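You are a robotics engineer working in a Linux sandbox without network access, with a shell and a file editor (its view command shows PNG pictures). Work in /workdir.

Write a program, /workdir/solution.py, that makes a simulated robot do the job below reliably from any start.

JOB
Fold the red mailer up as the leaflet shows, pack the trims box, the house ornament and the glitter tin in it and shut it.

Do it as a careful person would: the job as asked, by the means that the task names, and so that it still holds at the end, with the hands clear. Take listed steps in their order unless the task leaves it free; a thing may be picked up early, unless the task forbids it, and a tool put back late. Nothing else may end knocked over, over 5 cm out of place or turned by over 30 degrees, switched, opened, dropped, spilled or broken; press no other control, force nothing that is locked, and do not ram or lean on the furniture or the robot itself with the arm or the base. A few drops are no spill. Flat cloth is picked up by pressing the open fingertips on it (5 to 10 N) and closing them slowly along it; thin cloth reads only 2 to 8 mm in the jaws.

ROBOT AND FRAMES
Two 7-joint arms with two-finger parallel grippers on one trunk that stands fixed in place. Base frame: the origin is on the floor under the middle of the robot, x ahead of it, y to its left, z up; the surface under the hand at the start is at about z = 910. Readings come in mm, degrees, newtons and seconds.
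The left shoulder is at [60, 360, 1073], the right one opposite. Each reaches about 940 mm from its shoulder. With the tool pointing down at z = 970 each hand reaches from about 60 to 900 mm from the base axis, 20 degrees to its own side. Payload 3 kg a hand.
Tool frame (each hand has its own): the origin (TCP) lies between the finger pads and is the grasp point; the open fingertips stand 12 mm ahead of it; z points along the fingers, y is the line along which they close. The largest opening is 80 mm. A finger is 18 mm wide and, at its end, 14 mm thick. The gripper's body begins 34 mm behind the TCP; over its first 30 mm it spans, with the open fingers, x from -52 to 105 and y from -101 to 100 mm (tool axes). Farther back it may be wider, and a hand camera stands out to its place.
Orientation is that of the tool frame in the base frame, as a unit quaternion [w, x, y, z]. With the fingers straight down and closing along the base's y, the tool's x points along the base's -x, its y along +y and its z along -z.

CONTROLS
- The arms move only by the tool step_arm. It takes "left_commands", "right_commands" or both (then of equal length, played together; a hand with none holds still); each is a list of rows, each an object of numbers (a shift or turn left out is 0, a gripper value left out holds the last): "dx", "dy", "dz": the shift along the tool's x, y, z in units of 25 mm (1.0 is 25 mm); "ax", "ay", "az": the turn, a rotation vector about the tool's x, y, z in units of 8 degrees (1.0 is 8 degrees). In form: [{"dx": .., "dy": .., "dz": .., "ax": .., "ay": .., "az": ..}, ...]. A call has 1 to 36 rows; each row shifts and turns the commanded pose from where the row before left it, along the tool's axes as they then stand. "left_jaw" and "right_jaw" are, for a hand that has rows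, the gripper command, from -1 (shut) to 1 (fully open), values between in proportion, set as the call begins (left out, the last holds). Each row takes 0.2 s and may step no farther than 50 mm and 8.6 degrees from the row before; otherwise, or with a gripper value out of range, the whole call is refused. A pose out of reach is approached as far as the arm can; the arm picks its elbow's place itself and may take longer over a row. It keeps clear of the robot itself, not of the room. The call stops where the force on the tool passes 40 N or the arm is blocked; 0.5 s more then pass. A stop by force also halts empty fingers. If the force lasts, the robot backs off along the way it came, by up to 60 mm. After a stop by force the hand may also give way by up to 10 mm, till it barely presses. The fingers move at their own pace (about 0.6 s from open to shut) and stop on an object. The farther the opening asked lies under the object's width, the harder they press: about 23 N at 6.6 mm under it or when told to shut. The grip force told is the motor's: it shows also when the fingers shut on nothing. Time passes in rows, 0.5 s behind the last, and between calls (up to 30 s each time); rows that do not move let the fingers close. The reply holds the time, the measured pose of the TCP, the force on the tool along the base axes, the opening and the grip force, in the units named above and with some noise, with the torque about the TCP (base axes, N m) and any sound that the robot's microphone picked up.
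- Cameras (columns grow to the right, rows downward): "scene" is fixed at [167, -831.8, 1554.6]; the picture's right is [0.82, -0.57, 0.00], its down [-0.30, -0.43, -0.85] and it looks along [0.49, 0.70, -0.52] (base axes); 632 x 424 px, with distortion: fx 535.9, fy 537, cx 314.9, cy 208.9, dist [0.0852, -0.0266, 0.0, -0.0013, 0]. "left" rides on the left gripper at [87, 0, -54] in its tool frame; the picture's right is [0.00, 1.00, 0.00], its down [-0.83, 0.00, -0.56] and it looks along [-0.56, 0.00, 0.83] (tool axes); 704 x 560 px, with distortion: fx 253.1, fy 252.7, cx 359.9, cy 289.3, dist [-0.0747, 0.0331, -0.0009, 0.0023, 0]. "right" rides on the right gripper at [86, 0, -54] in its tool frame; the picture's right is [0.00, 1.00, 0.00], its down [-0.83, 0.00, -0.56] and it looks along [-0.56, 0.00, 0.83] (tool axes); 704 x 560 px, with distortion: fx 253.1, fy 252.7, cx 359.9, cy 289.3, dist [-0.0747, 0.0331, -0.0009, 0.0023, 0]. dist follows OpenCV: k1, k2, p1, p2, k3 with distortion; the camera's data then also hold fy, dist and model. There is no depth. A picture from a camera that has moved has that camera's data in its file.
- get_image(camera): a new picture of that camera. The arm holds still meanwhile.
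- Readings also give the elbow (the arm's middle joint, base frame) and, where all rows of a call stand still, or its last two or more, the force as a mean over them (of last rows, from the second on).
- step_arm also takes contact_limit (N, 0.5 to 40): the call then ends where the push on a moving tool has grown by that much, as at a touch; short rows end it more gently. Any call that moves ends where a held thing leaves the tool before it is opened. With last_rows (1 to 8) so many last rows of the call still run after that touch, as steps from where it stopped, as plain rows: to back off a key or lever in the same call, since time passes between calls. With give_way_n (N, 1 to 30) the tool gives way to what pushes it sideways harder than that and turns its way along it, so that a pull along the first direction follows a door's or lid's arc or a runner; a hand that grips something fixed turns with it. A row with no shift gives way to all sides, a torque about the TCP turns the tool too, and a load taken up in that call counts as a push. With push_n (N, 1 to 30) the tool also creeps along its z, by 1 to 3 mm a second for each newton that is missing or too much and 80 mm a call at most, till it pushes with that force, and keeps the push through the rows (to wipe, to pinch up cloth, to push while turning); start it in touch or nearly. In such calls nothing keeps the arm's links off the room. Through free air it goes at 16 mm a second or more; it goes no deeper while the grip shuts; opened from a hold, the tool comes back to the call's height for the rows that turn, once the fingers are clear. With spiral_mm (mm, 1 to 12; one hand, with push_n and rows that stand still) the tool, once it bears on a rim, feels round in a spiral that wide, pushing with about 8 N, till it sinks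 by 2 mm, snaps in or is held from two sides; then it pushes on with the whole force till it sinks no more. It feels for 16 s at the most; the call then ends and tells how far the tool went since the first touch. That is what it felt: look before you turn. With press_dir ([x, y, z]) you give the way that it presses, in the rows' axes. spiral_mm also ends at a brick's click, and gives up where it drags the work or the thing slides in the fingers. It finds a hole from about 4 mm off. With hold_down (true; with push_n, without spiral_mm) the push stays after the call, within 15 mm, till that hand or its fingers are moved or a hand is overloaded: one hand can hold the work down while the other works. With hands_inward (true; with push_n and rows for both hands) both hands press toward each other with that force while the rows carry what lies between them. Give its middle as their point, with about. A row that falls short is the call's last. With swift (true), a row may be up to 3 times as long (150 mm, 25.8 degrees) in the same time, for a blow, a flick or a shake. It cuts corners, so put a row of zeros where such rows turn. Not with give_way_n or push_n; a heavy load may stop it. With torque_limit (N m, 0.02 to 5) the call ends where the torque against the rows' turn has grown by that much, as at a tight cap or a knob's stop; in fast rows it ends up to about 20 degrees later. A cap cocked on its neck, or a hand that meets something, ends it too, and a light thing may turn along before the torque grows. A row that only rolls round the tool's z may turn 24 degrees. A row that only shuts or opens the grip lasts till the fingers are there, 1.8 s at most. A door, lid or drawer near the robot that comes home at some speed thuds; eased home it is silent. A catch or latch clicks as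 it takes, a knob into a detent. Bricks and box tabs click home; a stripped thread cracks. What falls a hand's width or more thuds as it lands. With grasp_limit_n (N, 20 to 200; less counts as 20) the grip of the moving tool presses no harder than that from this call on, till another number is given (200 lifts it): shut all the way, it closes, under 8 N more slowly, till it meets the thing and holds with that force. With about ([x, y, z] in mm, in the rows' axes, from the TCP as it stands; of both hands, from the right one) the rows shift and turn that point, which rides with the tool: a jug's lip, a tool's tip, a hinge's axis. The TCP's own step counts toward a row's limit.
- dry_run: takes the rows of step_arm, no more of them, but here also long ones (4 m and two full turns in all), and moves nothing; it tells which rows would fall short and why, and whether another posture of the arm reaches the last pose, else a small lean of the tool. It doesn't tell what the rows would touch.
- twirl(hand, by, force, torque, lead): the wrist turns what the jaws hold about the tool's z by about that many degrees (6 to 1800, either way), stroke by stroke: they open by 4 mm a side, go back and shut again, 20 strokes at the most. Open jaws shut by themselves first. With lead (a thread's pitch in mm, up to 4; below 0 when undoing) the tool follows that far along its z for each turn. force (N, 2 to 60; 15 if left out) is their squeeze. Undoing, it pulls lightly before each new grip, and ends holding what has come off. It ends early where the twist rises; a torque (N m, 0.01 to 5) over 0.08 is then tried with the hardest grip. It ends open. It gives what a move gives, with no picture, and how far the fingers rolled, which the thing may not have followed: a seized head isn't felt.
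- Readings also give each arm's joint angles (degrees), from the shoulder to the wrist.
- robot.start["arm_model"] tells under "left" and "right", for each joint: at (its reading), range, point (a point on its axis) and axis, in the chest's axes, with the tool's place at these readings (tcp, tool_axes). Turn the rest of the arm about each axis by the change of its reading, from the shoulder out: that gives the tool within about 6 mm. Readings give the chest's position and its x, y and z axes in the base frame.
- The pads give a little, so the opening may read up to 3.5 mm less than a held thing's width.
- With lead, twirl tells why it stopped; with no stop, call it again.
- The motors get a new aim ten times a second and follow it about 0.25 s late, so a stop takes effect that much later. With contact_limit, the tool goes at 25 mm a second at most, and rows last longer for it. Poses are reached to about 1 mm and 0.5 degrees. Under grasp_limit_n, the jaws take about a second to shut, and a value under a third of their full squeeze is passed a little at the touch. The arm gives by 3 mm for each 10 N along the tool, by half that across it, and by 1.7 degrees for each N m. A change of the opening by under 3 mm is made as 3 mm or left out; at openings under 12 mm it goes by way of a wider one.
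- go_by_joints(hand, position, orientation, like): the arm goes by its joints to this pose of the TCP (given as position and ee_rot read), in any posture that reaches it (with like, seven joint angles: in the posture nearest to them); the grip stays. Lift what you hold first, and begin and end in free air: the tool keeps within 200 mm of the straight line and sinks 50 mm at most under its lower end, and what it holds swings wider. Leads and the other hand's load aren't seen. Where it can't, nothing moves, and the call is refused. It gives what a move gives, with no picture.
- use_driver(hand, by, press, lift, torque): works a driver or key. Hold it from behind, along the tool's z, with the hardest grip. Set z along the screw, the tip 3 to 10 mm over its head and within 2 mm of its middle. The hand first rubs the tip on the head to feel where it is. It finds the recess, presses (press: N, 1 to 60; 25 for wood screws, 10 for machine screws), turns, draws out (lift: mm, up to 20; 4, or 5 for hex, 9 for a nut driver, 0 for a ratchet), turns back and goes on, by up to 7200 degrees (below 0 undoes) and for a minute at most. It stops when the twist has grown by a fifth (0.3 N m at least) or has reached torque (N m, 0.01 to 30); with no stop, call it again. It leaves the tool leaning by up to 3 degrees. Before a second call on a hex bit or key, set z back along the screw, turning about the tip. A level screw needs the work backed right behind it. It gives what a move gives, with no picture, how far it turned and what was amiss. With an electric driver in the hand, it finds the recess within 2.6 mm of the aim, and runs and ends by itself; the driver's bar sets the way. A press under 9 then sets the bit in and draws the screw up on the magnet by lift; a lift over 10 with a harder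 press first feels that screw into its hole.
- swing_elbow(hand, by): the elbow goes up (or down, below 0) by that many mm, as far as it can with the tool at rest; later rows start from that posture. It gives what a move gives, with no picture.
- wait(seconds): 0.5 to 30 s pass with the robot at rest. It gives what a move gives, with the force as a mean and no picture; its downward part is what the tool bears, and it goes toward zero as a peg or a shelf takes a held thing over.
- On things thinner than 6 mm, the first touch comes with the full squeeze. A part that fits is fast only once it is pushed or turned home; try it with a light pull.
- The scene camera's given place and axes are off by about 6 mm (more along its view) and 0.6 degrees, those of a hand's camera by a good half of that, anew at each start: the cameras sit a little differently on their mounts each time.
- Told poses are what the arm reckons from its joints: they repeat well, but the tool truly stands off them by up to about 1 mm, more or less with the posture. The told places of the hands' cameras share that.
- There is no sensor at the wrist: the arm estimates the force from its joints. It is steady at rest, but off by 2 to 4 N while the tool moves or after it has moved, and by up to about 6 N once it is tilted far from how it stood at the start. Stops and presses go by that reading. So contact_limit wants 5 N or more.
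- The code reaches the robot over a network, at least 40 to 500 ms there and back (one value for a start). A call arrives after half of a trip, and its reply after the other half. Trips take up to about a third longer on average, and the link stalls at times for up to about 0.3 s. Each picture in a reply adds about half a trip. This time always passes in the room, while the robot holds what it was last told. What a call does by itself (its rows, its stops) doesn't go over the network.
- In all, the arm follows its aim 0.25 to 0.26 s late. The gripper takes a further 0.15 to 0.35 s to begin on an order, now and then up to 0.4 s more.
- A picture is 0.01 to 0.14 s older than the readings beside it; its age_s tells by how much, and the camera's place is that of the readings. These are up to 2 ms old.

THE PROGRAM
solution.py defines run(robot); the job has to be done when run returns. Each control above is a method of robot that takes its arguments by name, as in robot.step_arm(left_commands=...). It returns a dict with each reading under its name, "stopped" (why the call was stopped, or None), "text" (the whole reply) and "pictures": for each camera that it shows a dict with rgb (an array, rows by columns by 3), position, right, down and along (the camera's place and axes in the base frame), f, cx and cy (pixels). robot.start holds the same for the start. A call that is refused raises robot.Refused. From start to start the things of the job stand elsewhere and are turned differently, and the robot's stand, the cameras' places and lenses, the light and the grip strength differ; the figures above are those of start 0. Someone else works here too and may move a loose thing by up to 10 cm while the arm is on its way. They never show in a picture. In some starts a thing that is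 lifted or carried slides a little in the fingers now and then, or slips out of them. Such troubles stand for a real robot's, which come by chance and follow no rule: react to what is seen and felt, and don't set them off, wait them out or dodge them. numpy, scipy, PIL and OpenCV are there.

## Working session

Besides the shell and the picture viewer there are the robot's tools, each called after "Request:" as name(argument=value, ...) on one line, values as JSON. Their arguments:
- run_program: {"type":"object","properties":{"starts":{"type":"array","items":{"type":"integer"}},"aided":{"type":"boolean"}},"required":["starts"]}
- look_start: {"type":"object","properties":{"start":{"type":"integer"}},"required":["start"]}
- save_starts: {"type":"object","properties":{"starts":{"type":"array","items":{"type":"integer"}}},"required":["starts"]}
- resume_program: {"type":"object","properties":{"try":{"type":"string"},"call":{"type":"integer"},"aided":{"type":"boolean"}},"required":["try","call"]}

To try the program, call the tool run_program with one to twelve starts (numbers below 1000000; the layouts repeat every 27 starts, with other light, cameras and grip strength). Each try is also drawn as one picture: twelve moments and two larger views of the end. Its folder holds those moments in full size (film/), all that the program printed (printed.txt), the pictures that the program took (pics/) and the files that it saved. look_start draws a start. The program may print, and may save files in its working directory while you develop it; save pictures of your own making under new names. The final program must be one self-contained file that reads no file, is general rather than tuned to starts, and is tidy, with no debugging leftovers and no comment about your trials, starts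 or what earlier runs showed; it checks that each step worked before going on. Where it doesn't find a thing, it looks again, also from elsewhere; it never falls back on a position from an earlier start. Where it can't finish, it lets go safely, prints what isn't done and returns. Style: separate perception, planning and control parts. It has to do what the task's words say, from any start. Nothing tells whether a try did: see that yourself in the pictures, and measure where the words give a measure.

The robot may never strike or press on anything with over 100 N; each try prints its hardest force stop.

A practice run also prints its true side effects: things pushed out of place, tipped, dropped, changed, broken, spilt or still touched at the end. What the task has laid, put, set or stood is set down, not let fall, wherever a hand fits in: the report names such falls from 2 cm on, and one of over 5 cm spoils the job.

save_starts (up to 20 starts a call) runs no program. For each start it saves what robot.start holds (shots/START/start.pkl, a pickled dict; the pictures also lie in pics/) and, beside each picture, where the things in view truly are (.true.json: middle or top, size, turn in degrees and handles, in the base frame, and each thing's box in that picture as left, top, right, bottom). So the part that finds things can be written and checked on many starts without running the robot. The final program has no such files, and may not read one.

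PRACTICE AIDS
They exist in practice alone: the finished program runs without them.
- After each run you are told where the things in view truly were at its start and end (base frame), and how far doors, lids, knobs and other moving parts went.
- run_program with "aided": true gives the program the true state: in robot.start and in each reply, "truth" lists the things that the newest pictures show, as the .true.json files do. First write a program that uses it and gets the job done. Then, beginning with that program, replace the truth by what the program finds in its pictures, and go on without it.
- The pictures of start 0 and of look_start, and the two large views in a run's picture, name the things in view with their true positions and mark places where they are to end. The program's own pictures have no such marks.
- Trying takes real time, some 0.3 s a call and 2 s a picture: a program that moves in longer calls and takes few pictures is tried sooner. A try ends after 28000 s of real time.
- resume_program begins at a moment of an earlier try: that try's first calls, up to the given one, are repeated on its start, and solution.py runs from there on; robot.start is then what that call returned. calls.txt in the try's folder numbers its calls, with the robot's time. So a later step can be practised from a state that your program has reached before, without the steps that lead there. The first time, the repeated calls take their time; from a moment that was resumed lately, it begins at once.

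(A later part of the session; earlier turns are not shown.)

```bash
cd /workdir && wc -l src/*.py && cat build.sh && cat wrapper_solution.py && cat src/p5_control.py
```

```text
   223 src/p1_model.py
   283 src/p2_see.py
   265 src/p3_things.py
   133 src/p3_world.py
   196 src/p4_poses.py
   340 src/p4_room.py
   212 src/p5_control.py
   407 src/p6_job.py
   414 src/p7_fold.py
    11 src/p8_run.py
  2484 total
cd /workdir; cat src/p?_*.py > main.py
import sys; sys.path.insert(0,'/workdir')
import dev
def run(robot): dev.start(robot)

# =================================================================================================
# Control
# =================================================================================================

class OutOfReach(Trouble):
    """The arm can't follow a path; nothing of its last part was moved."""


class LostGrip(Trouble):
    """What a hand held has left its fingers."""


def rotation_between(a, b):
    return Rotation.from_matrix(a[:3, :3].T @ b[:3, :3]).as_rotvec(degrees=True)


def lean_and_azimuth(pose, hand):
    """The hand's lean as a rotation vector, and its camera's azimuth within the wrist's range."""
    z = pose[:3, 2]
    axis = np.cross((0, 0, -1.0), z)
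    size = np.linalg.norm(axis)
    lean = axis / max(size, 1e-9) * bearing(-z[2], size)
    x = Rotation.from_rotvec(-lean, degrees=True).apply(pose[:3, 0])
    lowest = (-70 if hand == "left" else -290) - 60 * z[1]
    return lean, (bearing(x[0], x[1]) - lowest) % 360 + lowest


def between(a, b, hand, step, swing=7.5, least=1):
    """Poses from a to b, no more than a step and a swing apart, b included."""
    way, rotation = b[:3, 3] - a[:3, 3], rotation_between(a, b)
    angle = np.linalg.norm(rotation)
    if angle < 25:
        def axes(k):
            return a[:3, :3] @ Rotation.from_rotvec(rotation * k, degrees=True).as_matrix()
    else:
        (lean, azimuth), (end_lean, end_azimuth) = lean_and_azimuth(a, hand), lean_and_azimuth(b, hand)
        angle = abs(end_azimuth - azimuth) + np.linalg.norm(end_lean - lean)

        def axes(k):
            leaning = Rotation.from_rotvec(lean + (end_lean - lean) * k, degrees=True).as_matrix()
            return leaning @ downward(azimuth + (end_azimuth - azimuth) * k)[:3, :3]
    count = int(np.ceil(max(np.linalg.norm(way) / step, angle / swing, least) - 1e-6))
    return [make_pose(a[:3, 3] + way * k, axes(k)) for k in np.arange(1, count + 1) / count]


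def rows_along(poses):
    rows = []
    for a, b in zip(poses, poses[1:]):
        values = [*apply(inverse(a), b[:3, 3]) / 25, *rotation_between(a, b) / 8]
        rows.append(dict(zip(("dx", "dy", "dz", "ax", "ay", "az"), map(float, values))))
    return rows


ELBOW_UP = (0, -25, 20, 143, 35, 36, -45)        # joint angles of either arm at its lookout
ELBOW_OUT = (-80, 45, 125, 142, -55, 40, 30)


class Arms:
    """Moves the hands along base frame poses and keeps the newest readings."""

    ROWS = 36

    def __init__(self, robot):
        self.robot, self.reading = robot, robot.start
        self.aim = {hand: self.pose(hand) for hand in SIDES}
        self.asked = dict.fromkeys(SIDES, OPEN)
        self.leaning = {}                        # hand: how its aim was shifted to press straight
        self.trail = []                          # (poses, openings) that lead back to free air
        self.clicks = 0

    def pose(self, hand):
        quaternion = np.roll(self.reading[f"{hand}_ee_rot"], -1)
        return make_pose(self.reading[f"{hand}_position"], Rotation.from_quat(quaternion).as_matrix())

    def force(self, hand):
        return np.array(self.reading[f"{hand}_force"])

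    def opening(self, hand):
        return self.reading[f"{hand}_gripper_width"]

    def view(self, camera, picture=None):
        if picture is None:
            reply = self.robot.get_image(camera=camera)
            self.clicks += "click" in self._heard(reply)
            picture = reply["pictures"][camera]
        hands = {hand: (self.pose(hand), self.opening(hand), np.array(self.reading[f"{hand}_elbow"]))
                 for hand in SIDES}
        return View(camera, picture, hands)

    def reaches(self, paths):
        """Whether the arms can follow the paths, told without moving."""
        return self._in_reach({f"{hand}_commands": rows_along([self.aim[hand], *poses[:self.ROWS]])
                               for hand, poses in self._fill(paths, 120, 25).items()})

    def move(self, paths, jaws=None, step=40.0, settle=False, carrying=False, **options):
        """Moves each hand through its poses. jaws: the openings asked as the move begins.
        settle: the move ends in free air, where the aim can be set to the measured pose.
        carrying: it is a trouble if what the fingers hold leaves them."""
        ahead = self._fill(paths, step)
        openings = {f"{hand}_jaw": float(opening) * 2 / OPEN - 1 for hand, opening in (jaws or {}).items()}
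        self.trail.append(({hand: [self.aim[hand]] for hand in paths}, dict(self.asked)))
        self.asked.update(jaws or {})
        while any(ahead.values()):
            commands = {f"{hand}_commands": rows_along([self.aim[hand], *poses[:self.ROWS]])
                        for hand, poses in ahead.items()}
            length = max(sum(np.abs(list(row.values())).sum() for row in rows) for rows in commands.values())
            if length > 2.5 and not self._in_reach(commands):
                raise OutOfReach(f"a move of the {' and '.join(paths)} hand is out of reach")
            try:
                self.reading = self.robot.step_arm(**commands, **openings, **options)
            except self.robot.Refused as refusal:
                raise Trouble(f"a move was refused: {refusal}")
            self.clicks += "click" in self._heard(self.reading)
            stop = self.reading["stopped"]
            row = re.search(r"row (\d+)", stop or "")
            done = min(int(row.group(1)) - 1 if row else self.ROWS, len(next(iter(ahead.values()))) - bool(stop))
            for hand, poses in ahead.items():
                self.trail[-1][0][hand] += poses[:done]
                self.aim[hand] = self.trail[-1][0][hand][-1]
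            ahead = {hand: poses[done:] for hand, poses in ahead.items()}
            if not stop:
                continue
            self.aim.update({hand: self.pose(hand) for hand in paths})
            if "held thing" not in stop:
                raise Trouble(stop.split(";")[0])
            if carrying:
                self.forget(*paths)
                raise LostGrip("the thing left the fingers")
            ahead = self._fill(ahead, step)
        if settle:
            self.aim.update({hand: self.pose(hand) for hand in paths})

    def take_posture(self, hand, joints):
        """Keeps the tool's pose, in free air, and bends the arm about as the joint angles say."""
        if np.abs(np.subtract(self.reading[f"{hand}_joint angles"], joints)[[0, 2]]).max() < 45:
            return
        quaternion = np.roll(Rotation.from_matrix(self.aim[hand][:3, :3]).as_quat(), 1)
        try:
            self.reading = self.robot.go_by_joints(hand=hand, position=self.aim[hand][:3, 3].tolist(),
                                                   orientation=quaternion.tolist(), like=list(joints))
        except self.robot.Refused:
            return
        self.aim[hand] = self.pose(hand)

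    def set_jaws(self, hand, opening, rows=4):
        """Gives the fingers time to get to the opening or to meet something. Tells where they are."""
        self.move({hand: [self.aim[hand]] * rows}, {hand: opening})
        return self.opening(hand)

    def press(self, hand, pose, force):
        """Presses down at the pose and stays so, without dragging what is under the fingers."""
        self.move({hand: [raised(pose, 3)]})
        options = dict(press_dir=[float(-a) for a in pose[2, :3]], hold_down=True)
        self.leaning[hand] = np.zeros(3)
        for push in (9, force):
            self.move({hand: [self.aim[hand]] * 5}, push_n=push, **options)
        self.leaning[hand] = self.force(hand) * (0.3, 0.3, 0)
        self.move({hand: [shift(*self.leaning[hand]) @ self.aim[hand]] * 2}, push_n=force, **options)
        del self.trail[-3:]

    def ease_off(self, hand, height=20.0):
        """Ends a press."""
        start = shift(*-self.leaning.pop(hand)) @ self.aim[hand]
        try:
            self.move({hand: [raised(start, 9), raised(start, 9 + height)]}, step=3, settle=True)
        except Trouble:
            self.move({hand: [raised(self.aim[hand], height)]}, step=3, settle=True)
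        self.trail.pop()

    def forget(self, *hands):
        """The hands are in free air, so their ways there need never be gone back."""
        for (poses, _), hand in itertools.product(self.trail, hands):
            poses.pop(hand, None)
        self.trail = [entry for entry in self.trail if entry[0]]

    def go_back(self):
        """Takes the hands back the way they came, opening them where they had closed."""
        for hand in list(self.leaning):
            self.ease_off(hand)
        trail = list(self.trail)
        for poses, openings in reversed(trail):
            try:
                self.move({hand: path[::-1] for hand, path in poses.items()}, step=20)
                for hand in poses:
                    if openings[hand] > self.asked[hand]:
                        self.set_jaws(hand, openings[hand])
            except Trouble:
                continue
        self.trail = []

    def _fill(self, paths, step, swing=7.5):
        """Lists of poses, a row apart, that lead the hands through their paths in step."""
        filled = {hand: [self.aim[hand]] for hand in paths}
        for index in range(max(map(len, paths.values()))):
            legs = {hand: (filled[hand][-1], path[min(index, len(path) - 1)], hand, step, swing)
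                    for hand, path in paths.items()}
            count = max(len(between(*leg)) for leg in legs.values())
            for hand, leg in legs.items():
                filled[hand] += between(*leg, count)
        return {hand: poses[1:] for hand, poses in filled.items()}

    def _in_reach(self, commands):
        try:
            return self.robot.dry_run(**commands)["text"].startswith("every row is in reach")
        except self.robot.Refused:
            return False

    @staticmethod
    def _heard(reply):
        return "".join(line for line in reply["text"].splitlines() if line.startswith("heard"))
```

```bash
cd /workdir && cat src/p6_job.py
```

```text
# =================================================================================================
# The job
# =================================================================================================

OTHER = {"right": "left", "left": "right"}
SURVEY = ((0, 70, -100, 20, 240), (-40, 80, -160, 32, 230), (-40, 170, 115, -20, 250))
SEARCH = (("right", 600, -150), ("right", 720, -50), ("right", 520, -280), ("left", 620, 250))


class Worker:
    """Looks and moves relative to the mailer. A left hand's poses are the right one's, mirrored."""

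    def __init__(self, robot):
        self.arms, self.world = Arms(robot), World(910.0)
        self.room = self.work_pose = None
        self.setbacks = 0                        # how often the present step has gone wrong
        self.cramps = 0                          # and how often that was for lack of room or reach

    def at(self, hand, pose):
        return self.world.mailer @ mirrored(pose, SIDES[hand])

    def go(self, hand, *poses, jaw=None, **options):
        self.arms.move({hand: [self.at(hand, pose) for pose in poses]},
                       None if jaw is None else {hand: jaw}, **options)

    def go_both(self, **paths):
        self.arms.move({hand: [self.at(hand, pose) for pose in poses] for hand, poses in paths.items()})

    def here(self, hand, measured=False):
        pose = self.arms.pose(hand) if measured else self.arms.aim[hand]
        return mirrored(inverse(self.world.mailer) @ pose, SIDES[hand])

    def approach(self, hand, *poses, jaw):
        """From free air to the first pose, which the hand turns for in the lobby, and on."""
        self.go(hand, make_pose(LOBBY, poses[0]), jaw=jaw)
        self.arms.forget(hand)
        self.go(hand, *poses, settle=True)

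    def retire(self, hand, lookout=LOOKOUTS[0]):
        """From free air to the lookout."""
        here = self.here(hand)
        if np.abs(here - lookout).max() > 12:
            far = np.linalg.norm(here[:3, 3] - LOOKOUTS[0][:3, 3]) > 70
            self.go(hand, *[make_pose(LOBBY, here)] * int(far), lookout, lookout)
        self.arms.forget(hand)
        self.arms.take_posture(hand, ELBOW_UP)

    def look(self, moved=None):
        """Brings the hands to their lookouts and measures the mailer, with more views if it isn't as
        expected. moved: crease: the angle it should now have."""
        world, views, moved = self.world, [], moved or {}
        suspects = sorted(CREASES, key=lambda name: name not in moved) if self.setbacks else moved
        for lookout, cameras in zip(LOOKOUTS, (SIDES, (*SIDES, "scene"))):
            for hand in SIDES:
                self.retire(hand, lookout)
            views += [self.arms.view(camera) for camera in cameras]
            state, share = world.track(views, moved, suspects)
            if share > 0.62 and all(abs(state[name] - moved.get(name, world.state[name])) < 15 for name in CREASES):
                break
        if share < 0.6:
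            raise Trouble("the mailer isn't seen as it should be")
        world.accept(state)
        world.track_packed(views)

    def check_place(self, *hands):
        """Makes sure, just before a touch, that the mailer is still where it was measured."""
        world = self.world
        state, share = world.locate([self.arms.view(hand) for hand in hands], world.state)
        if share > 0.55 and np.linalg.norm(mailer_pose(state)[:3, 3] - world.mailer[:3, 3]) > 6:
            raise Trouble("the mailer has moved")
        if share < 0.35 and not self.setbacks:
            raise Trouble("the mailer isn't seen where it was")

    def shut_on_card(self, hand, least=1.5, most=8.0):
        if not least < self.arms.set_jaws(hand, 0) < most:
            raise Trouble(f"the {hand} hand missed the card")

    def hold_front(self, hand, u, height=34.0, pitch=0.0):
        """Pinches the front wall. Gives the hand's pose."""
        pose = front_pinch(u, self.world.state["front"], height, pitch)
        self.approach(hand, make_pose((u + 20, FRONT_V - 10, 160), pose), raised(pose, 70), jaw=36)
        self.check_place(hand)
        self.go(hand, pose, step=15, settle=True)
        self.shut_on_card(hand)
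        return pose

    def hold_side(self, hand):
        """Pinches the hand's own side wall, once that is rolled in. Gives the hand's pose."""
        self.approach(hand, shift(x=60) @ backed(SIDE_HOLD, 90), backed(SIDE_HOLD, 60), jaw=34)
        self.check_place(hand)
        self.go(hand, SIDE_HOLD, step=15, settle=True)
        self.shut_on_card(hand, 5, 13)
        return SIDE_HOLD

    def let_go(self, hand, opening=30.0, distance=60.0):
        self.arms.set_jaws(hand, opening, rows=3)
        self.go(hand, backed(self.here(hand), distance))
        self.arms.forget(hand)

    def hold_down(self, hand, pose, force=25.0):
        self.arms.press(hand, self.at(hand, pose), force)

    def crease(self, hand, wall, pose_at, tool_point, angles, goal):
        """Presses a wall on through the angles till it is at the goal or resists. Gives the last."""
        for angle in angles:
            self.go(hand, pose_at(angle), pose_at(angle))
            if fold_reached(self.here(hand, True), tool_point, wall) > goal or self.arms.force(hand)[2] > 20:
                break
        return angle

    def require(self, names, least, most=180):
        for name in names:
            if not least <= self.world.state[name] <= most:
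                raise Trouble(f"the {name} stands at {self.world.state[name]:.0f} degrees")


class Layout(Worker):
    """Surveys the counter, moves the things about and lays the blank out at the counter's edge."""

    def overlook(self, station):
        """Both hands look at the flat blank from one of the survey's stations."""
        ahead, aside, azimuth, pitch, distance = station
        x, y, z = np.clip(apply(self.world.mailer, BLANK_MIDDLE), (520, 0, 0), (640, 180, 2000))
        poses = {hand: placed((x + ahead, y - side * aside, z), downward(side * azimuth, pitch), (0, 0, distance))
                 for hand, side in SIDES.items()}
        self.travel(**poses)
        return [self.arms.view(hand) for hand in SIDES]

    def travel(self, **poses):
        """Up, over and down."""
        aim = self.arms.aim
        self.arms.move({hand: [raised(aim[hand], 0.7 * max(pose[2, 3] - aim[hand][2, 3], 0)), pose, pose, pose]
                        for hand, pose in poses.items()}, settle=True)
        for hand in poses:
            self.arms.forget(hand)

    def stand_by(self, hand, aside=380):
        self.travel(**{hand: placed((430, 10 - aside * SIDES[hand], self.world.state["z"] + 290), downward(180))})

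    def survey(self):
        world = self.world
        first = [self.arms.view(*pair) for pair in self.arms.robot.start["pictures"].items()]
        world.state, _ = search_blank(first, world.state)
        views = [view for station in SURVEY for view in self.overlook(station)] + [self.arms.view("scene")]
        world.state, _ = search_blank(views, world.state)
        if not world.calibrate(views):
            raise Trouble("the flat blank wasn't found")
        edge = find_counter_edge(views + first, world.state)
        if edge is None:
            raise Trouble("the counter's edge wasn't found")
        for aside in (190, 380):
            self.stand_by("right", aside)
            views.append(self.arms.view("right"))
        for name in world.find_things(views, THINGS):
            views += self.seek(name)
        self.room = Room(carve_heights(views + first, world.state), world.state["z"], edge).without(world.things)
        self.work_pose = choose_work_pose(self.room)

    def seek(self, name):
        """Looks for a thing from above, where it was last and here and there. Gives the views."""
        world, views, stations = self.world, [], list(SEARCH)
        if name in world.things:
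            x, y = world.things[name][:2, 3]
            stations.insert(0, ("right" if y < 150 else "left", min(x - 30, 700), y))
        for hand, x, y in stations:
            self.stand_by(OTHER[hand])
            self.travel(**{hand: placed((x, y, world.state["z"] + 290), downward(180, 10))})
            views.append(self.arms.view(hand))
            if found := not world.find_things(views[-1:], [name]):
                break
        if found or name in world.things and world.find_fallen(views, name):
            near = self.look_down(name)          # in a single view a thing on its edge can pass for a flat one
            if found and world.track_thing(near, name) or world.find_fallen(near, name):
                return views
        raise Trouble(f"the {name} wasn't found")

    def look_down(self, name):
        """Two views straight down, beside a thing."""
        x, y, z = self.world.things[name][:3, 3]
        hand, views = "right" if y < 150 else "left", []
        self.stand_by(OTHER[hand])
        for ahead, aside in ((-50, -50), (0, 50)):
            self.travel(**{hand: placed((min(x + ahead, 790), y + aside, z + 260), downward(-20 * SIDES[hand], -35))})
            views.append(self.arms.view(hand))
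        return views

    def look_round(self, name):
        """Sees more exactly how much room there is round a thing."""
        views, state = self.look_down(name), self.world.state
        self.room = self.room.lowered(np.minimum(carve_heights(views, state),
                                                 slope_heights(views, state, self.world.things[name][:2, 3])))
        if not self.world.track_thing(views, name):
            self.seek(name)

    def look_at_blank(self):
        views = self.overlook(SURVEY[0])
        state, share = self.world.locate(views, self.world.state)
        if share < 0.7:
            views += self.overlook(SURVEY[1])
            state, share = self.world.locate(views, search_blank(views, state)[0])
        if share < 0.6:
            raise Trouble("the flat blank wasn't found")
        self.world.expect(mailer_pose(state))

    def room_for(self, name, state=None, but=None):
        """The room with the mailer and the other things in it."""
        others = {other: pose for other, pose in self.world.things.items() if other not in (name, but)}
        return self.room.holding(others, state or self.world.state)

    def routes(self, name, hand, end, points, loaded=False):
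        """Ways for the hand to a pose, the best first."""
        start, places = self.arms.aim[hand], [LOBBY]
        if loaded:
            places += itertools.product((190, 240, 290), (-25, 30), (start[2, 3] - self.room.z, 115))
        detours = [apply(self.world.mailer, np.multiply(place, (side, 1, 1))) for place in places
                   for side in (1, -1) if place is LOBBY or side * (self.world.state["y"] - start[1, 3]) > 0]
        ways = plan_routes(self.room_for(name), hand, start, end, points, [start[:3, 3]] * loaded + detours, loaded)
        return [poses for cost, poses in ways if cost < ways[0][0] + 8]

    def choose_grasp(self, name, plain, sequel=None):
        """The hand, its grasp in the thing's frame and its way there; None if none has room.
        sequel(hand, grasp): the ranked ways to go on from a grasp."""
        pose = self.world.things[name]
        grasps = plan_grasps(self.room_for(name), name, pose, plain)
        if sequel:
            grasps = ranked([(cost + way[0], hand, grasp) for cost, hand, grasp in thinned(grasps, pose)
                             for way in sequel(hand, grasp)[:1]], np.inf)
        for _, hand, grasp in grasps[:12]:
            self.stand_by(OTHER[hand])
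            route = self.routes(name, hand, way_down(pose @ grasp)[0], hand_points(GRASP_OPENING))[0]
            if self.arms.reaches({hand: route + way_down(pose @ grasp)}):
                return hand, grasp, route
        return None

    def come_over(self, hand, name, route, opening):
        """Takes the route to above a thing. Tells whether that is still where it was."""
        before = self.world.things[name]
        self.arms.move({hand: [*route, route[-1]]}, {hand: opening}, settle=True)
        self.arms.forget(hand)
        if not self.world.track_thing([self.arms.view(hand)], name):
            self.seek(name)
            return False
        return displacement(name, before, self.world.things[name]) < 10

    def pick_up(self, name, plain, sequel=None):
        """Takes a thing, with a plain grasp or with any; makes room for that first if need be.
        Gives the hand and its pose in the thing's frame."""
        looked = False
        for _ in range(8):
            if self.world.standing_height(name):
                self.topple(name)
            elif choice := self.choose_grasp(name, plain, sequel):
                hand, grasp, route = choice
                if self.come_over(hand, name, route, GRASP_OPENING) and self.grip(hand, name, grasp):
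                    return hand, grasp
            elif not looked:
                self.look_round(name)
                looked = True
            elif plain and self.choose_grasp(name, False):
                self.park(name, self.room.reserving([], self.work_pose))
            else:
                self.make_room(name)
        raise Trouble(f"the {name} could not be taken")

    def grip(self, hand, name, grasp):
        """From above a thing down to it and, with it, up a little. Tells whether it was caught."""
        arms, (above, near, pose) = self.arms, way_down(self.world.things[name] @ grasp)
        arms.move({hand: [near]}, step=20, settle=True)
        arms.move({hand: [pose]}, step=8)
        if 44 < arms.set_jaws(hand, 0, rows=5) < 64:
            arms.move({hand: [raised(pose, 10), near]}, step=15, carrying=True)
            return True
        arms.set_jaws(hand, GRASP_OPENING)
        arms.move({hand: [near, above]}, step=20)
        arms.forget(hand)
        return False

    def make_room(self, name):
        """Takes away a neighbour that hems a thing in, or else pushes the thing."""
        things = self.world.things
        distances = {other: np.linalg.norm(things[other][:3, 3] - things[name][:3, 3]) for other in things
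                     if other != name and other not in self.world.packed}
        neighbour = next((other for other in sorted(distances, key=distances.get)
                          if distances[other] < 170 and self.choose_grasp(other, False)), None)
        helps = neighbour and plan_grasps(self.room_for(name, None, neighbour), name, things[name], False)
        if not helps and self.push_free(name):
            return
        if not neighbour:
            raise OutOfReach(f"there is no room to take the {name}")
        self.park(neighbour, self.room.reserving([], self.work_pose, things[name]))

    def push_free(self, name):
        """Pushes a thing that is hemmed in to where it can be taken. Tells whether there is a way."""
        for _, hand, poses, end in plan_pushes(self.room_for(name), name, self.world.things[name])[:10]:
            if self.push(name, hand, poses):
                self.world.things[name] = end
                self.seek(name)
                return True
        return False

    def topple(self, name):
        """Lays a thing flat that has come to stand on an edge."""
        ways = plan_topples(self.room_for(name), name, self.world.things[name], self.world.standing_height(name))
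        if not any(self.push(name, hand, poses) for _, hand, poses in ways[:10]):
            raise OutOfReach(f"there is no room to lay the {name} flat")
        self.seek(name)

    def push(self, name, hand, poses):
        """Takes the shut fingers down to the first pose, through the others and up, if the arm can."""
        arms = self.arms
        self.stand_by(OTHER[hand])
        route = self.routes(name, hand, raised(way_down(poses[0])[0], 30), hand_points(0))[0]
        if not arms.reaches({hand: route + poses}):
            return False
        arms.move({hand: route}, {hand: 0}, settle=True)
        arms.move({hand: way_down(poses[0])}, step=10)
        arms.move({hand: poses}, step=5)
        arms.move({hand: way_down(poses[-2])[::-1]}, step=15, settle=True)
        arms.forget(hand)
        return True

    def carry(self, hand, name, grasp, *poses):
        load = apply(inverse(grasp), thing_points(name) - (0, 0, 8))
        routes = self.routes(name, hand, poses[0], np.vstack([hand_points(50), load]), loaded=True)
        route = next((route for route in routes[:8] if self.arms.reaches({hand: route})), routes[0])
        self.arms.move({hand: [*route, *poses[1:], poses[-1]]}, step=25, carrying=True, settle=True)

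    def park(self, name, taken):
        """Sets a thing down where it is out of the way and easy to take."""
        arms, things = self.arms, self.world.things

        def spots(hand, grasp):
            later = self.room_for(name, open_box(self.work_pose))
            return plan_parking(self.room_for(name), later, taken, name, things[name], hand, grasp)

        hand, grasp = self.pick_up(name, False, spots)
        spot = next((spot for _, spot in spots(hand, grasp)[:10] if arms.reaches({hand: way_down(spot @ grasp)})),
                    things[name])
        above, near, pose = way_down(spot @ grasp)
        self.carry(hand, name, grasp, near)
        arms.move({hand: [raised(pose, 0.7)] * 2}, step=8, carrying=True)
        arms.set_jaws(hand, GRASP_OPENING)
        arms.forget(hand)
        things[name] = spot
        self.come_over(hand, name, [near, above], GRASP_OPENING)

    def lay_out(self):
        """Clears the way and slides the blank till its front wall stands out over the edge."""
        for name in THINGS if self.setbacks else ():
            self.seek(name)
        seen, unsettled = False, set() if self.setbacks else set(THINGS)
        for _ in range(16):
            off = inverse(self.work_pose) @ self.world.mailer
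            arrived = abs(off[0, 3]) < 12 and -10 < off[1, 3] < 3 and abs(yaw_of(off)) < 2
            path = [self.world.mailer] if arrived else plan_slide(self.room, self.world.mailer, self.work_pose)
            taken = self.room.reserving(path, self.work_pose)
            gaps = {name: taken.clearance([pose], thing_points(name))[0] for name, pose in self.world.things.items()}
            movers = [name for name in sorted(gaps, key=gaps.get)
                      if gaps[name] < 4 or arrived and name in unsettled and self.is_awkward(name)]
            if movers:
                self.park(movers[0], taken)
                unsettled.discard(movers[0])
                seen = False
            elif not seen:
                self.look_at_blank()
                seen = True
            elif arrived:
                return
            else:
                self.slide(path)
                seen = False
        raise Trouble("the blank didn't get to the counter's edge")

    def is_awkward(self, name):
        """Whether a thing will be hard to take once the box stands in the arm's way."""
        later = self.room_for(name, open_box(self.room.handy_pose(self.work_pose[1, 3])))
        return not ranked(plan_grasps(later, name, self.world.things[name], False), 2)

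    def slide(self, path):
        """Slides the blank along as much of the path as the hands can with one hold."""
        arms = self.arms

        def cage(poses, gap, height=0.0):
            return {hand: [raised(pose @ notch_pose(*notch, gap), height) for pose in poses]
                    for hand, notch in notches.items()}

        for count, notches in plan_strokes(self.room.holding(self.world.things), path)[:8]:
            above, stroke = cage(path[:1], 5, 60), cage([*path[:count:3], path[count - 1]], 0)
            if arms.reaches({hand: above[hand] + stroke[hand] for hand in SIDES}):
                break
        else:
            raise OutOfReach("the blank can't be slid from where it lies")
        arms.move(cage(path[:1] * 3, 5, 60), dict.fromkeys(SIDES, NOTCH_OPENING), settle=True)
        arms.forget(*SIDES)
        self.check_place(*SIDES)
        try:
            arms.move(cage(path[:1], 5, 5), step=15, settle=True)
            arms.move(cage(path[:1], 5, -0.4), step=2)
            arms.move(cage(path[:1], 0.8, -0.4), step=3)
            arms.move(cage(path[:count], 0.8, -0.4), step=9)
            self.world.expect(path[count - 1])
            arms.move(cage([path[count - 1]], 2, 6), step=3)
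        finally:
            arms.move({hand: [raised(arms.aim[hand], 55)] for hand in SIDES}, step=20)
            arms.forget(*SIDES)
```

```bash
cd /workdir && cat src/p7_fold.py src/p8_run.py
```

```text
class Job(Layout):
    """The leaflet's steps and the packing. Each begins and ends with the hands at their lookouts."""

    TRIES = 7
    ELSEWHERE = ((0, 0), (0, 0), (20, 20), (-15, -20), (25, -10), (-15, 25), (0, 0))

    def begin(self):
        """Looks again after a setback, and brings the mailer back to where the hands work best; or
        a little elsewhere, if they have lacked room or reach there."""
        if self.setbacks:
            self.look()
        ahead, aside = self.ELSEWHERE[self.cramps]
        goal = shift(ahead, aside * (4 if "left inner" in self.world.locked else 1)) @ self.work_pose
        off = inverse(goal) @ self.world.mailer
        if np.linalg.norm(off[:2, 3]) > 15 or abs(yaw_of(off)) > 9:
            hand = "right" if self.world.state["y"] < 130 else "left"
            pose = self.hold_side(hand) if self.world.state["left wing"] > 45 else self.hold_front(hand, 30, 44)
            self.arms.move({hand: [goal @ mirrored(pose, SIDES[hand])]}, step=10)
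            self.world.expect(goal)
            self.let_go(hand)
            self.look()

    def raise_front_wall(self):
        self.look()
        if self.world.state["front"] < 20 and self.setbacks:
            self.lay_out()
            self.look()
        if self.world.state["front"] < 78:
            self.lift_front_wall(0 if self.world.state["front"] < 60 else 40)
        self.require(["front"], 78, 95)
        self.work_pose = self.room.handy_pose(self.work_pose[1, 3])

    def lift_front_wall(self, first):
        """Lifts the wall, from that angle on, and creases it well past upright."""
        start = shift(y=-30) @ front_lift(first, 5)
        self.arms.take_posture("right", ELBOW_OUT)
        self.approach("left", raised(BASE_HOLD, 70), jaw=OPEN)
        self.approach("right", raised(start, 100), start, jaw=OPEN)
        self.check_place("left")
        self.hold_down("left", BASE_HOLD)
        self.go("right", front_lift(first, 5), step=8)
        self.go("right", *[front_lift(a) for a in (*range(0, 30, 3), *range(30, 141, 5)) if a >= first])
        angle = self.crease("right", "front", front_lift, FRONT_FINGER, range(146, 176, 3), 148)
        self.go("right", *[front_lift(a, 3) for a in range(angle - 5, 70, -5)])
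        self.arms.forget("right")
        self.go("right", shift(60, 0, 80) @ self.here("right"))
        self.arms.ease_off("left", 80)
        self.look({"front": 84, "right front ear": -5, "left front ear": -5})

    def raise_back_wall(self):
        self.begin()
        if self.world.state["back"] < 76:
            self.crease_back_wall(self.world.state["back"])
        self.require(["back"], 76, 95)

    def crease_back_wall(self, angle):
        """Raises the wall from that angle, by the lid, and creases it well past upright."""
        if angle < 40:
            self.lift_by_wing(max(angle, 0))
            self.hold_down("right", MIDDLE_HOLD)
            self.go("left", *[folded(("back", a)) @ wing_pinch(10) for a in (*range(58, 77, 3), *range(73, 54, -3))])
            self.arms.ease_off("right", 90)
            self.go("right", raised(FLAP_HOLD, 70), raised(FLAP_HOLD, 50))
            self.arms.forget("right")
            angle = 55
        else:
            self.approach("right", raised(FLAP_HOLD, 70), jaw=60)
            self.approach("left", shift(x=70) @ lid_lever(angle - 6), lid_lever(angle - 6), jaw=OPEN)
        self.hold_down("right", FLAP_HOLD)
        self.go("left", lid_lever(angle), jaw=OPEN, step=12)
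        self.go("left", *map(lid_lever, sweep(angle + 3, 143, 4)))
        self.arms.ease_off("right", 120)
        way = [shift(110, 0, 65) @ back_press(125), raised(back_press(125), 30)]
        self.go("right", *way, back_press(122), jaw=0, settle=True)
        self.go("right", *map(back_press, range(126, 151, 3)))
        angle = self.crease("right", "back", back_press, FRONT_PAD, sweep(153, 168, 2.5), 148.5)
        self.go("right", *map(back_press, np.arange(angle - 4, 122, -4)), *way[::-1], shift(90, 0, 35) @ way[0])
        self.arms.forget("right")
        self.go("left", *map(lid_lever, range(140, 73, -6)))
        self.go("left", shift(x=70) @ self.here("left"), settle=True)
        self.look({"back": 83, "lid": 0, "right back ear": -8, "left back ear": -8})

    def lift_by_wing(self, back):
        """Rolls the blank up by its front wall so that the left hand can pinch a wing, and lays it
        down again with the lid raised. back: the back wall's angle so far."""
        def wing(roll, pitch, fold, *pinch):
            return tipped(roll, -END_U, pitch) @ folded(("back", max(fold, back))) @ wing_pinch(*pinch)

        def over_base(pitch):
            return shift(*apply(tipped(0, 1, pitch), (30, -3, CARD)) - (30, -3, CARD)) @ MIDDLE_HOLD

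        catch, shares = wing(26, -11, 0, 0, -47, -10, 165), sweep(0, 1, 1 / 15)[1:]
        self.approach("left", backed(catch, 70), jaw=OPEN)
        grip = self.hold_front("right", 30)
        self.go("right", *[tipped(26 * k, END_U, 5 * k) @ grip for k in sweep(0.1, 1, 0.1)])
        self.go("left", catch, step=10)
        self.go_both(right=[tipped(26 - 26 * k, END_U, 5 + 5 * k) @ grip for k in shares],
                     left=[wing(26 - 26 * k, 43 * k - 11, 10 * k, 10 * k, 47 * k - 47, 15 * k - 10, 165 + 18 * k)
                           for k in shares])
        self.shut_on_card("left")
        self.let_go("right", 50, 70)
        self.go("right", raised(over_base(32), 60), raised(over_base(32), 2), jaw=60)
        self.go_both(right=[raised(over_base(32 - 32 * k), 1) for k in shares],
                     left=[wing(0, 32 - 32 * k, 10 + 46 * k, 10) for k in shares])

    def fold_ears(self, hand):
        self.begin()
        state, ears = self.world.state, {f"{hand} back ear": self.fold_back_ear, f"{hand} front ear": self.fold_front_ear}
        open_ears = [ear for ear in ears if state[ear] < 58]
        if open_ears:
            self.hold_front(OTHER[hand], 72, 54, 29)
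            for ear in open_ears:
                ears[ear](hand, state[PANELS[ear][0]])
            self.let_go(OTHER[hand])
            self.look({**dict.fromkeys(open_ears, 70), "back": state["back"] - 2})
        self.require(ears, 58, 100)

    def fold_back_ear(self, hand, wall):
        def beside(skew, out, off):
            way = folded(("back", wall), ("back ear", 32))[:3, :3] @ (out, 0, off)
            return shift(*way) @ back_ear_pinch(32, wall, skew)

        self.approach(hand, raised(beside(25, 65, 8), 50), beside(25, 50, 8), jaw=OPEN)
        self.go(hand, beside(25, 17, 8), beside(25, 15, -6), beside(38, 0, -6), step=10)
        self.go(hand, back_ear_pinch(32, wall), jaw=0)
        self.shut_on_card(hand)
        self.go(hand, *[back_ear_pinch(a, np.interp(a, (32, 50), (wall, 80))) for a in sweep(38, 90, 6)])
        self.go(hand, *[shift(x=-4) @ back_ear_pinch(90, 80)] * 3, jaw=14)
        pushing = back_ear_pinch(90, 80, 27)
        self.go(hand, shift(x=-8) @ pushing, shift(x=-36) @ pushing, step=5)
        way_out = ((-28, -9, 0), (-14, -15, 1), (4, -17, 2), (14, -17, 4), (14, -30, 50))
        self.go(hand, *[shift(*offset) @ pushing for offset in way_out], step=8)
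        self.arms.forget(hand)

    def fold_front_ear(self, hand, wall):
        start, end = front_ear_pinch(22, wall), front_ear_pinch(122, wall)
        self.go(hand, shift(x=45) @ backed(start, 90), backed(start, 70), jaw=60, settle=True)
        self.go(hand, start, step=15)
        self.arms.set_jaws(hand, 5.5)
        self.go(hand, *[front_ear_pinch(a, wall) for a in sweep(27, 122, 5.3)])
        self.go(hand, *[end @ shift(y=7)] * 2, jaw=14)
        self.go(hand, *[end @ shift(y=10)] * 2)
        self.go(hand, *[front_ear_pinch(a, wall) for a in sweep(122, 76, 6.6)])
        self.let_go(hand, 24)
        self.go(hand, shift(60, 0, 40) @ self.here(hand))

    def roll_side(self, hand):
        if not self.setbacks:
            self.arms.clicks = 0
        self.begin()
        if f"{hand} inner" in self.world.locked:
            return
        if self.world.state[f"{hand} outer"] > 80:
            self.approach(hand, raised(side_pinch(28, 46), 80), side_pinch(28, 46), jaw=34)
            self.lock_side(hand)
        elif hand == "right":
            self.roll_first_side()
        else:
            self.roll_second_side()
        self.look()

    def roll_first_side(self):
        """The right side, with both walls held upright so that their ears let the top down."""
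        grip = self.hold_front("left", 45)
        self.raise_side("right", grip, END_U)
        self.go("left", folded(("front", 90 - self.world.state["front"])) @ grip, step=3)
        self.go("right", *map(side_roll, range(68, 153, 4)))
        self.let_go("left", 20)
        self.go("left", shift(40, 0, 170) @ self.here("left"), shift(30, -40, 70) @ lid_prop(90), jaw=0)
        self.go("left", raised(lid_prop(63), 50), lid_prop(63))
        slack = self.arms.force("left")
        self.go("left", lid_prop(91), step=10)
        if np.linalg.norm(self.arms.force("left") - slack) > 8:      # the back ear is caught on the top's end
            self.go("right", *map(side_roll, (*range(148, 131, -4), *range(132, 153, 4))))
        self.roll_inner_wall("right")
        self.lock_side("right")
        self.go("left", lid_prop(86), raised(lid_prop(86), 55), shift(120, -100, 55) @ lid_prop(86))

    def roll_second_side(self):
        """The left side, whose ears are pressed in further first, now that the walls are stiff."""
        grip = self.hold_front("right", 58)
        for wall in ("back", "front"):
            near = shift(x=18) @ ear_press(wall, 70)
            clear = shift(25, -15 * (wall == "back"), 45) @ near
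            self.retire("left")
            self.approach("left", clear, near, jaw=OPEN)
            self.go("left", *[ear_press(wall, a) for a in (*range(62, 163, 5), *range(155, 60, -8))], near, clear)
            self.arms.forget("left")
        self.retire("left")
        self.raise_side("left", grip, 100)
        self.go("left", *map(side_roll, range(68, 153, 4)))
        self.let_go("right", 20)
        self.go("right", shift(120, 0, 40) @ self.here("right"))
        self.roll_inner_wall("left")
        self.lock_side("left")

    def raise_side(self, hand, grip, pivot):
        """Rolls the mailer up for a finger to get under the side flap, which stays on the finger as
        the mailer is laid down again."""
        roll, shares = bearing(np.sqrt((pivot + 220) ** 2 - 140 ** 2), 140), sweep(0, 1, 1 / 15)[1:]
        under = side_catch(roll, -pivot, 0, 30)
        self.go(hand, make_pose(LOBBY, under), jaw=ROLL_OPENING)
        self.go(hand, shift(36, 0, 35) @ under, settle=True)
        self.go(OTHER[hand], *[tipped(roll * k, pivot) @ grip for k in sweep(0.1, 1, 0.1)])
        self.go(hand, under, step=15)
        self.go_both(**{OTHER[hand]: [tipped(roll - roll * k, pivot) @ grip for k in shares],
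                        hand: [side_catch(roll - roll * k, -pivot, 65 * k * (0.7 + 0.3 * k), 30 - 30 * k)
                               for k in shares]})

    def roll_inner_wall(self, hand):
        self.go(hand, *map(side_roll, range(156, 237, 4)))
        if self.arms.force(hand)[2] > 14:
            raise Trouble(f"the {hand} wall didn't roll in")
        for opening in (38, 28):
            self.go(hand, *[side_pinch(opening, 49, 18)] * 3, jaw=opening)
        self.go(hand, *[side_pinch(14, 46)] * 3, jaw=18)

    def lock_side(self, hand):
        """Pinches the inner wall to the outer one, time and again, and presses its tabs into the slots."""
        arms = self.arms
        for pinches in range(24):
            self.go(hand, *[side_pinch(11, 46)] * 4, jaw=0)
            if arms.opening(hand) < 5:
                break
            if arms.opening(hand) < 9.7 + 0.03 * pinches:
                self.go(hand, *[side_pinch(11, 42)] * 2, jaw=14)
                arms.set_jaws(hand, 8.6)
                self.press_wall(hand, 31, lambda: arms.clicks)
            if arms.clicks:
                break
            arms.set_jaws(hand, arms.opening(hand) + 5, rows=2)
        arms.forget(hand)
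        self.go(hand, *[side_pinch(11, 42)] * 2, jaw=16)
        self.press_wall(hand, 30, lambda: arms.force(hand)[2] > 24)
        self.let_go(hand)
        if not arms.clicks:
            raise Trouble(f"the {hand} wall's tabs didn't click home")
        self.world.state.update(rolled_side(hand), front=88, back=89)
        self.world.locked.update(rolled_side(hand))

    def press_wall(self, hand, force, enough):
        """Presses on the side wall's top with the palm, with up to that force, till it is enough."""
        z = 34.0
        for _ in range(7):
            self.go(hand, *[side_pinch(11, z)] * 3)
            if enough():
                break
            z -= np.clip((force - self.arms.force(hand)[2]) / 2, -2, 6)
        self.go(hand, *[side_pinch(11, 41)] * 3)

    def pack(self, name):
        world = self.world
        if self.setbacks:
            self.look()
            self.seek(name)
        if not self.is_packed(name):
            self.begin()
            self.put_in(name)
        world.packed[name] = inverse(world.mailer) @ world.things[name]
        self.look()

    def put_in(self, name):
        """Lays a thing in its slot; or in the middle, on top, if another has slipped out of its own."""
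        arms, world = self.arms, self.world
        strays = sum(abs(pose[0, 3] - SLOT_U * SLOTS[other]) > 9 for other, pose in world.packed.items())
        side = 0 if strays else SLOTS[name]
        hand, grasp = self.pick_up(name, plain=True)
        facing = turn("z", -90 - yaw_of(grasp))
        end = world.mailer @ raised(slot_pose(side), (0, 3, 20)[strays]) @ facing @ grasp
        inward = -side * world.mailer[:3, 0]

        def over(height, way):
            return shift(*inward * way) @ raised(end, height)

        self.carry(hand, name, grasp, shift(*-20 * world.mailer[:3, 1]) @ over(95, 12), over(84, 12))
        self.check_place(*SIDES)
        arms.move({hand: [over(12, 8), over(2, 0), end]}, step=12, carrying=True)
        width = arms.opening(hand)
        arms.move({hand: [end] * 4}, {hand: width + 7})
        world.things[name] = world.mailer @ shift(SLOT_U * side, 3, CARD) @ facing
        arms.forget(hand)
        if side:                                 # the inner finger nudges it out, to make room for the third
            arms.move({hand: [end, end, over(0, -1.5), over(0, -3), over(0, -3)]}, {hand: width - 1})
            arms.move({hand: [over(0, 1.5)] * 2}, {hand: width + 5})
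        arms.move({hand: [over(25, 6), over(90, 12), over(90, 12)]}, step=15)
        arms.forget(hand)
        if not world.track_thing([arms.view(hand)], name) or not self.is_packed(name):
            raise Trouble(f"the {name} isn't seen in the box")

    def is_packed(self, name):
        u, v, _ = apply(inverse(self.world.mailer), self.world.things[name][:3, 3])
        return abs(u) < OUTER_U - 20 and abs(v) < BACK_V - 15

    def fold_wings(self):
        self.work_pose = self.room.handy_pose(min(self.work_pose[1, 3], 100))
        self.begin()
        for hand in ("left", "right"):
            if self.world.state[f"{hand} wing"] < 86:
                self.fold_wing(hand)
        self.require(["left wing", "right wing"], 86, 105)

    def fold_wing(self, hand):
        self.hold_front(OTHER[hand], 42, 52)
        start = shift(y=12) @ wing_press(0)
        self.approach(hand, shift(50, -50, 60) @ start, shift(45, 0, 20) @ start, start, jaw=OPEN)
        self.go(hand, *map(wing_press, (*range(0, 100, 6), *range(102, 175, 4), *range(168, 70, -8))),
                shift(30, -20, 20) @ wing_press(72))
        self.arms.forget(hand)
        self.let_go(OTHER[hand], distance=110)
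        self.look({f"{hand} wing": 91})

    def fold_tuck(self):
        self.begin()
        state = self.world.state
        if state["tuck"] < 42:
            self.crease_tuck(state["lid"], state["tuck"])
        self.require(["tuck"], 42)

    def hold_left_wall(self):
        self.approach("left", shift(90, 0, 90) @ TOP_HOLD, raised(TOP_HOLD, 20), jaw=70)
        self.check_place("left")
        self.hold_down("left", TOP_HOLD, 18)

    def leave_left_wall(self):
        self.arms.ease_off("left", 8)
        self.go("left", shift(70, 0, 30) @ self.here("left"))
        self.arms.forget("left")

    def crease_tuck(self, lid, angle):
        """Pinches the tuck flap, which stands at that angle, and folds it with the lid drawn back."""
        start, first = tuck_pinch(lid, angle), max(angle, 15 - lid)
        self.approach("right", shift(30, -40, 10) @ backed(start, 50), backed(start, 50), jaw=50)
        self.hold_left_wall()
        self.go("right", start, step=15)
        self.go("right", *[tuck_pinch(lid, first)] * 3, jaw=0)
        self.shut_on_card("right")
        self.go("right", *[tuck_pinch(lid - (lid + 11) * k, first + (102 - first) * k) for k in sweep(0, 1, 1 / 17)])
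        rest = max(lid - 40, 0)
        self.go("right", *[tuck_pinch(rest - (rest + 11) * k, 54 + 48 * k) for k in sweep(7 / 8, 0, 1 / 8)])
        self.let_go("right", 30, 45)
        self.leave_left_wall()
        self.look({"lid": rest, "tuck": 50})

    def clear_side_walls(self):
        """Draws things that have slid to a side wall out of the way of the lid's wings."""
        world = self.world
        for _ in range(4):
            name = max(world.packed, key=world.outer_edge)
            u, excess = world.packed[name][0, 3], world.outer_edge(name) - (WING_U - CARD)
            if excess < 0 or world.state["lid"] > 12:
                return
            hand, start = "right" if u > 0 else "left", thing_drag(abs(u) - 17)
            end, way = shift(x=-excess - 5) @ start, (shift(0, -30, 110), shift(0, -7, 45), shift(z=4))
            self.approach(hand, way[0] @ start, jaw=OPEN)
            self.check_place(*SIDES)
            self.go(hand, way[1] @ start, way[2] @ start, step=12, settle=True)
            self.go(hand, raised(start, -3), raised(start, -3), raised(end, -3), raised(end, -3), way[2] @ end, step=2)
            self.go(hand, way[1] @ end, way[0] @ end, step=15)
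            self.arms.forget(hand)
            self.look()

    def shut_lid(self):
        if self.setbacks:
            self.fold_tuck()
        self.clear_side_walls()
        lid, tuck = self.world.state["lid"], self.world.state["tuck"]
        inside = lid > 80 or lid > 58 and tuck > 90
        stroke = list(map(lid_press, sweep(lid - 4, 93, 0.9))) if inside else closing_stroke(lid, min(tuck, 75))
        self.approach("right", shift(40, -70, 35) @ stroke[0], raised(stroke[0], 25), jaw=STRADDLE)
        self.hold_left_wall()
        self.go("right", *stroke, *stroke[-1:] * 10, step=10)
        felt = min(lid_reached(self.here("right", True)), 91)
        self.go("right", raised(stroke[-1], 90), step=10)
        self.arms.forget("right")
        self.leave_left_wall()
        self.look({"lid": felt, "tuck": 179 - felt})
        if felt < 88:
            raise Trouble(f"the lid resists at {felt:.0f} degrees")
        self.require(["lid"], 87)

    def steps(self):
        return [("find the mailer and the things", self.survey),
                ("lay the blank out", self.lay_out),
                ("raise the front wall", self.raise_front_wall),
                ("raise the back wall", self.raise_back_wall),
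                *[(f"fold the {hand} ears in", partial(self.fold_ears, hand)) for hand in ("left", "right")],
                *[(f"roll the {hand} wall in", partial(self.roll_side, hand)) for hand in ("right", "left")],
                *[(f"pack the {name}", partial(self.pack, name)) for name in SLOTS],
                ("fold the lid's wings", self.fold_wings),
                ("fold the tuck flap", self.fold_tuck),
                ("shut the lid", self.shut_lid)]

    def attempt(self, name, step):
        """Does a step. After a trouble the hands go back to free air and the step begins anew, with
        a new look. Tells whether it got done."""
        self.cramps = 0
        for self.setbacks in range(self.TRIES):
            try:
                step()
                return True
            except Trouble as trouble:
                print(f"Trying to {name}: {trouble}.")
                self.cramps += isinstance(trouble, OutOfReach)
                self.arms.go_back()
        return False

    def give_up(self):
        """Leaves the hands open and clear of everything."""
        for hand in SIDES:
            with suppress(Trouble):
                self.arms.set_jaws(hand, OPEN)
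                self.stand_by(hand)


def run(robot):
    job = Job(robot)
    steps = job.steps()
    for index, (name, step) in enumerate(steps):
        if not job.attempt(name, step):
            job.give_up()
            print("Not done:", "; ".join(name for name, _ in steps[index:]))
            return
    print("The mailer is folded, packed and shut.")
```

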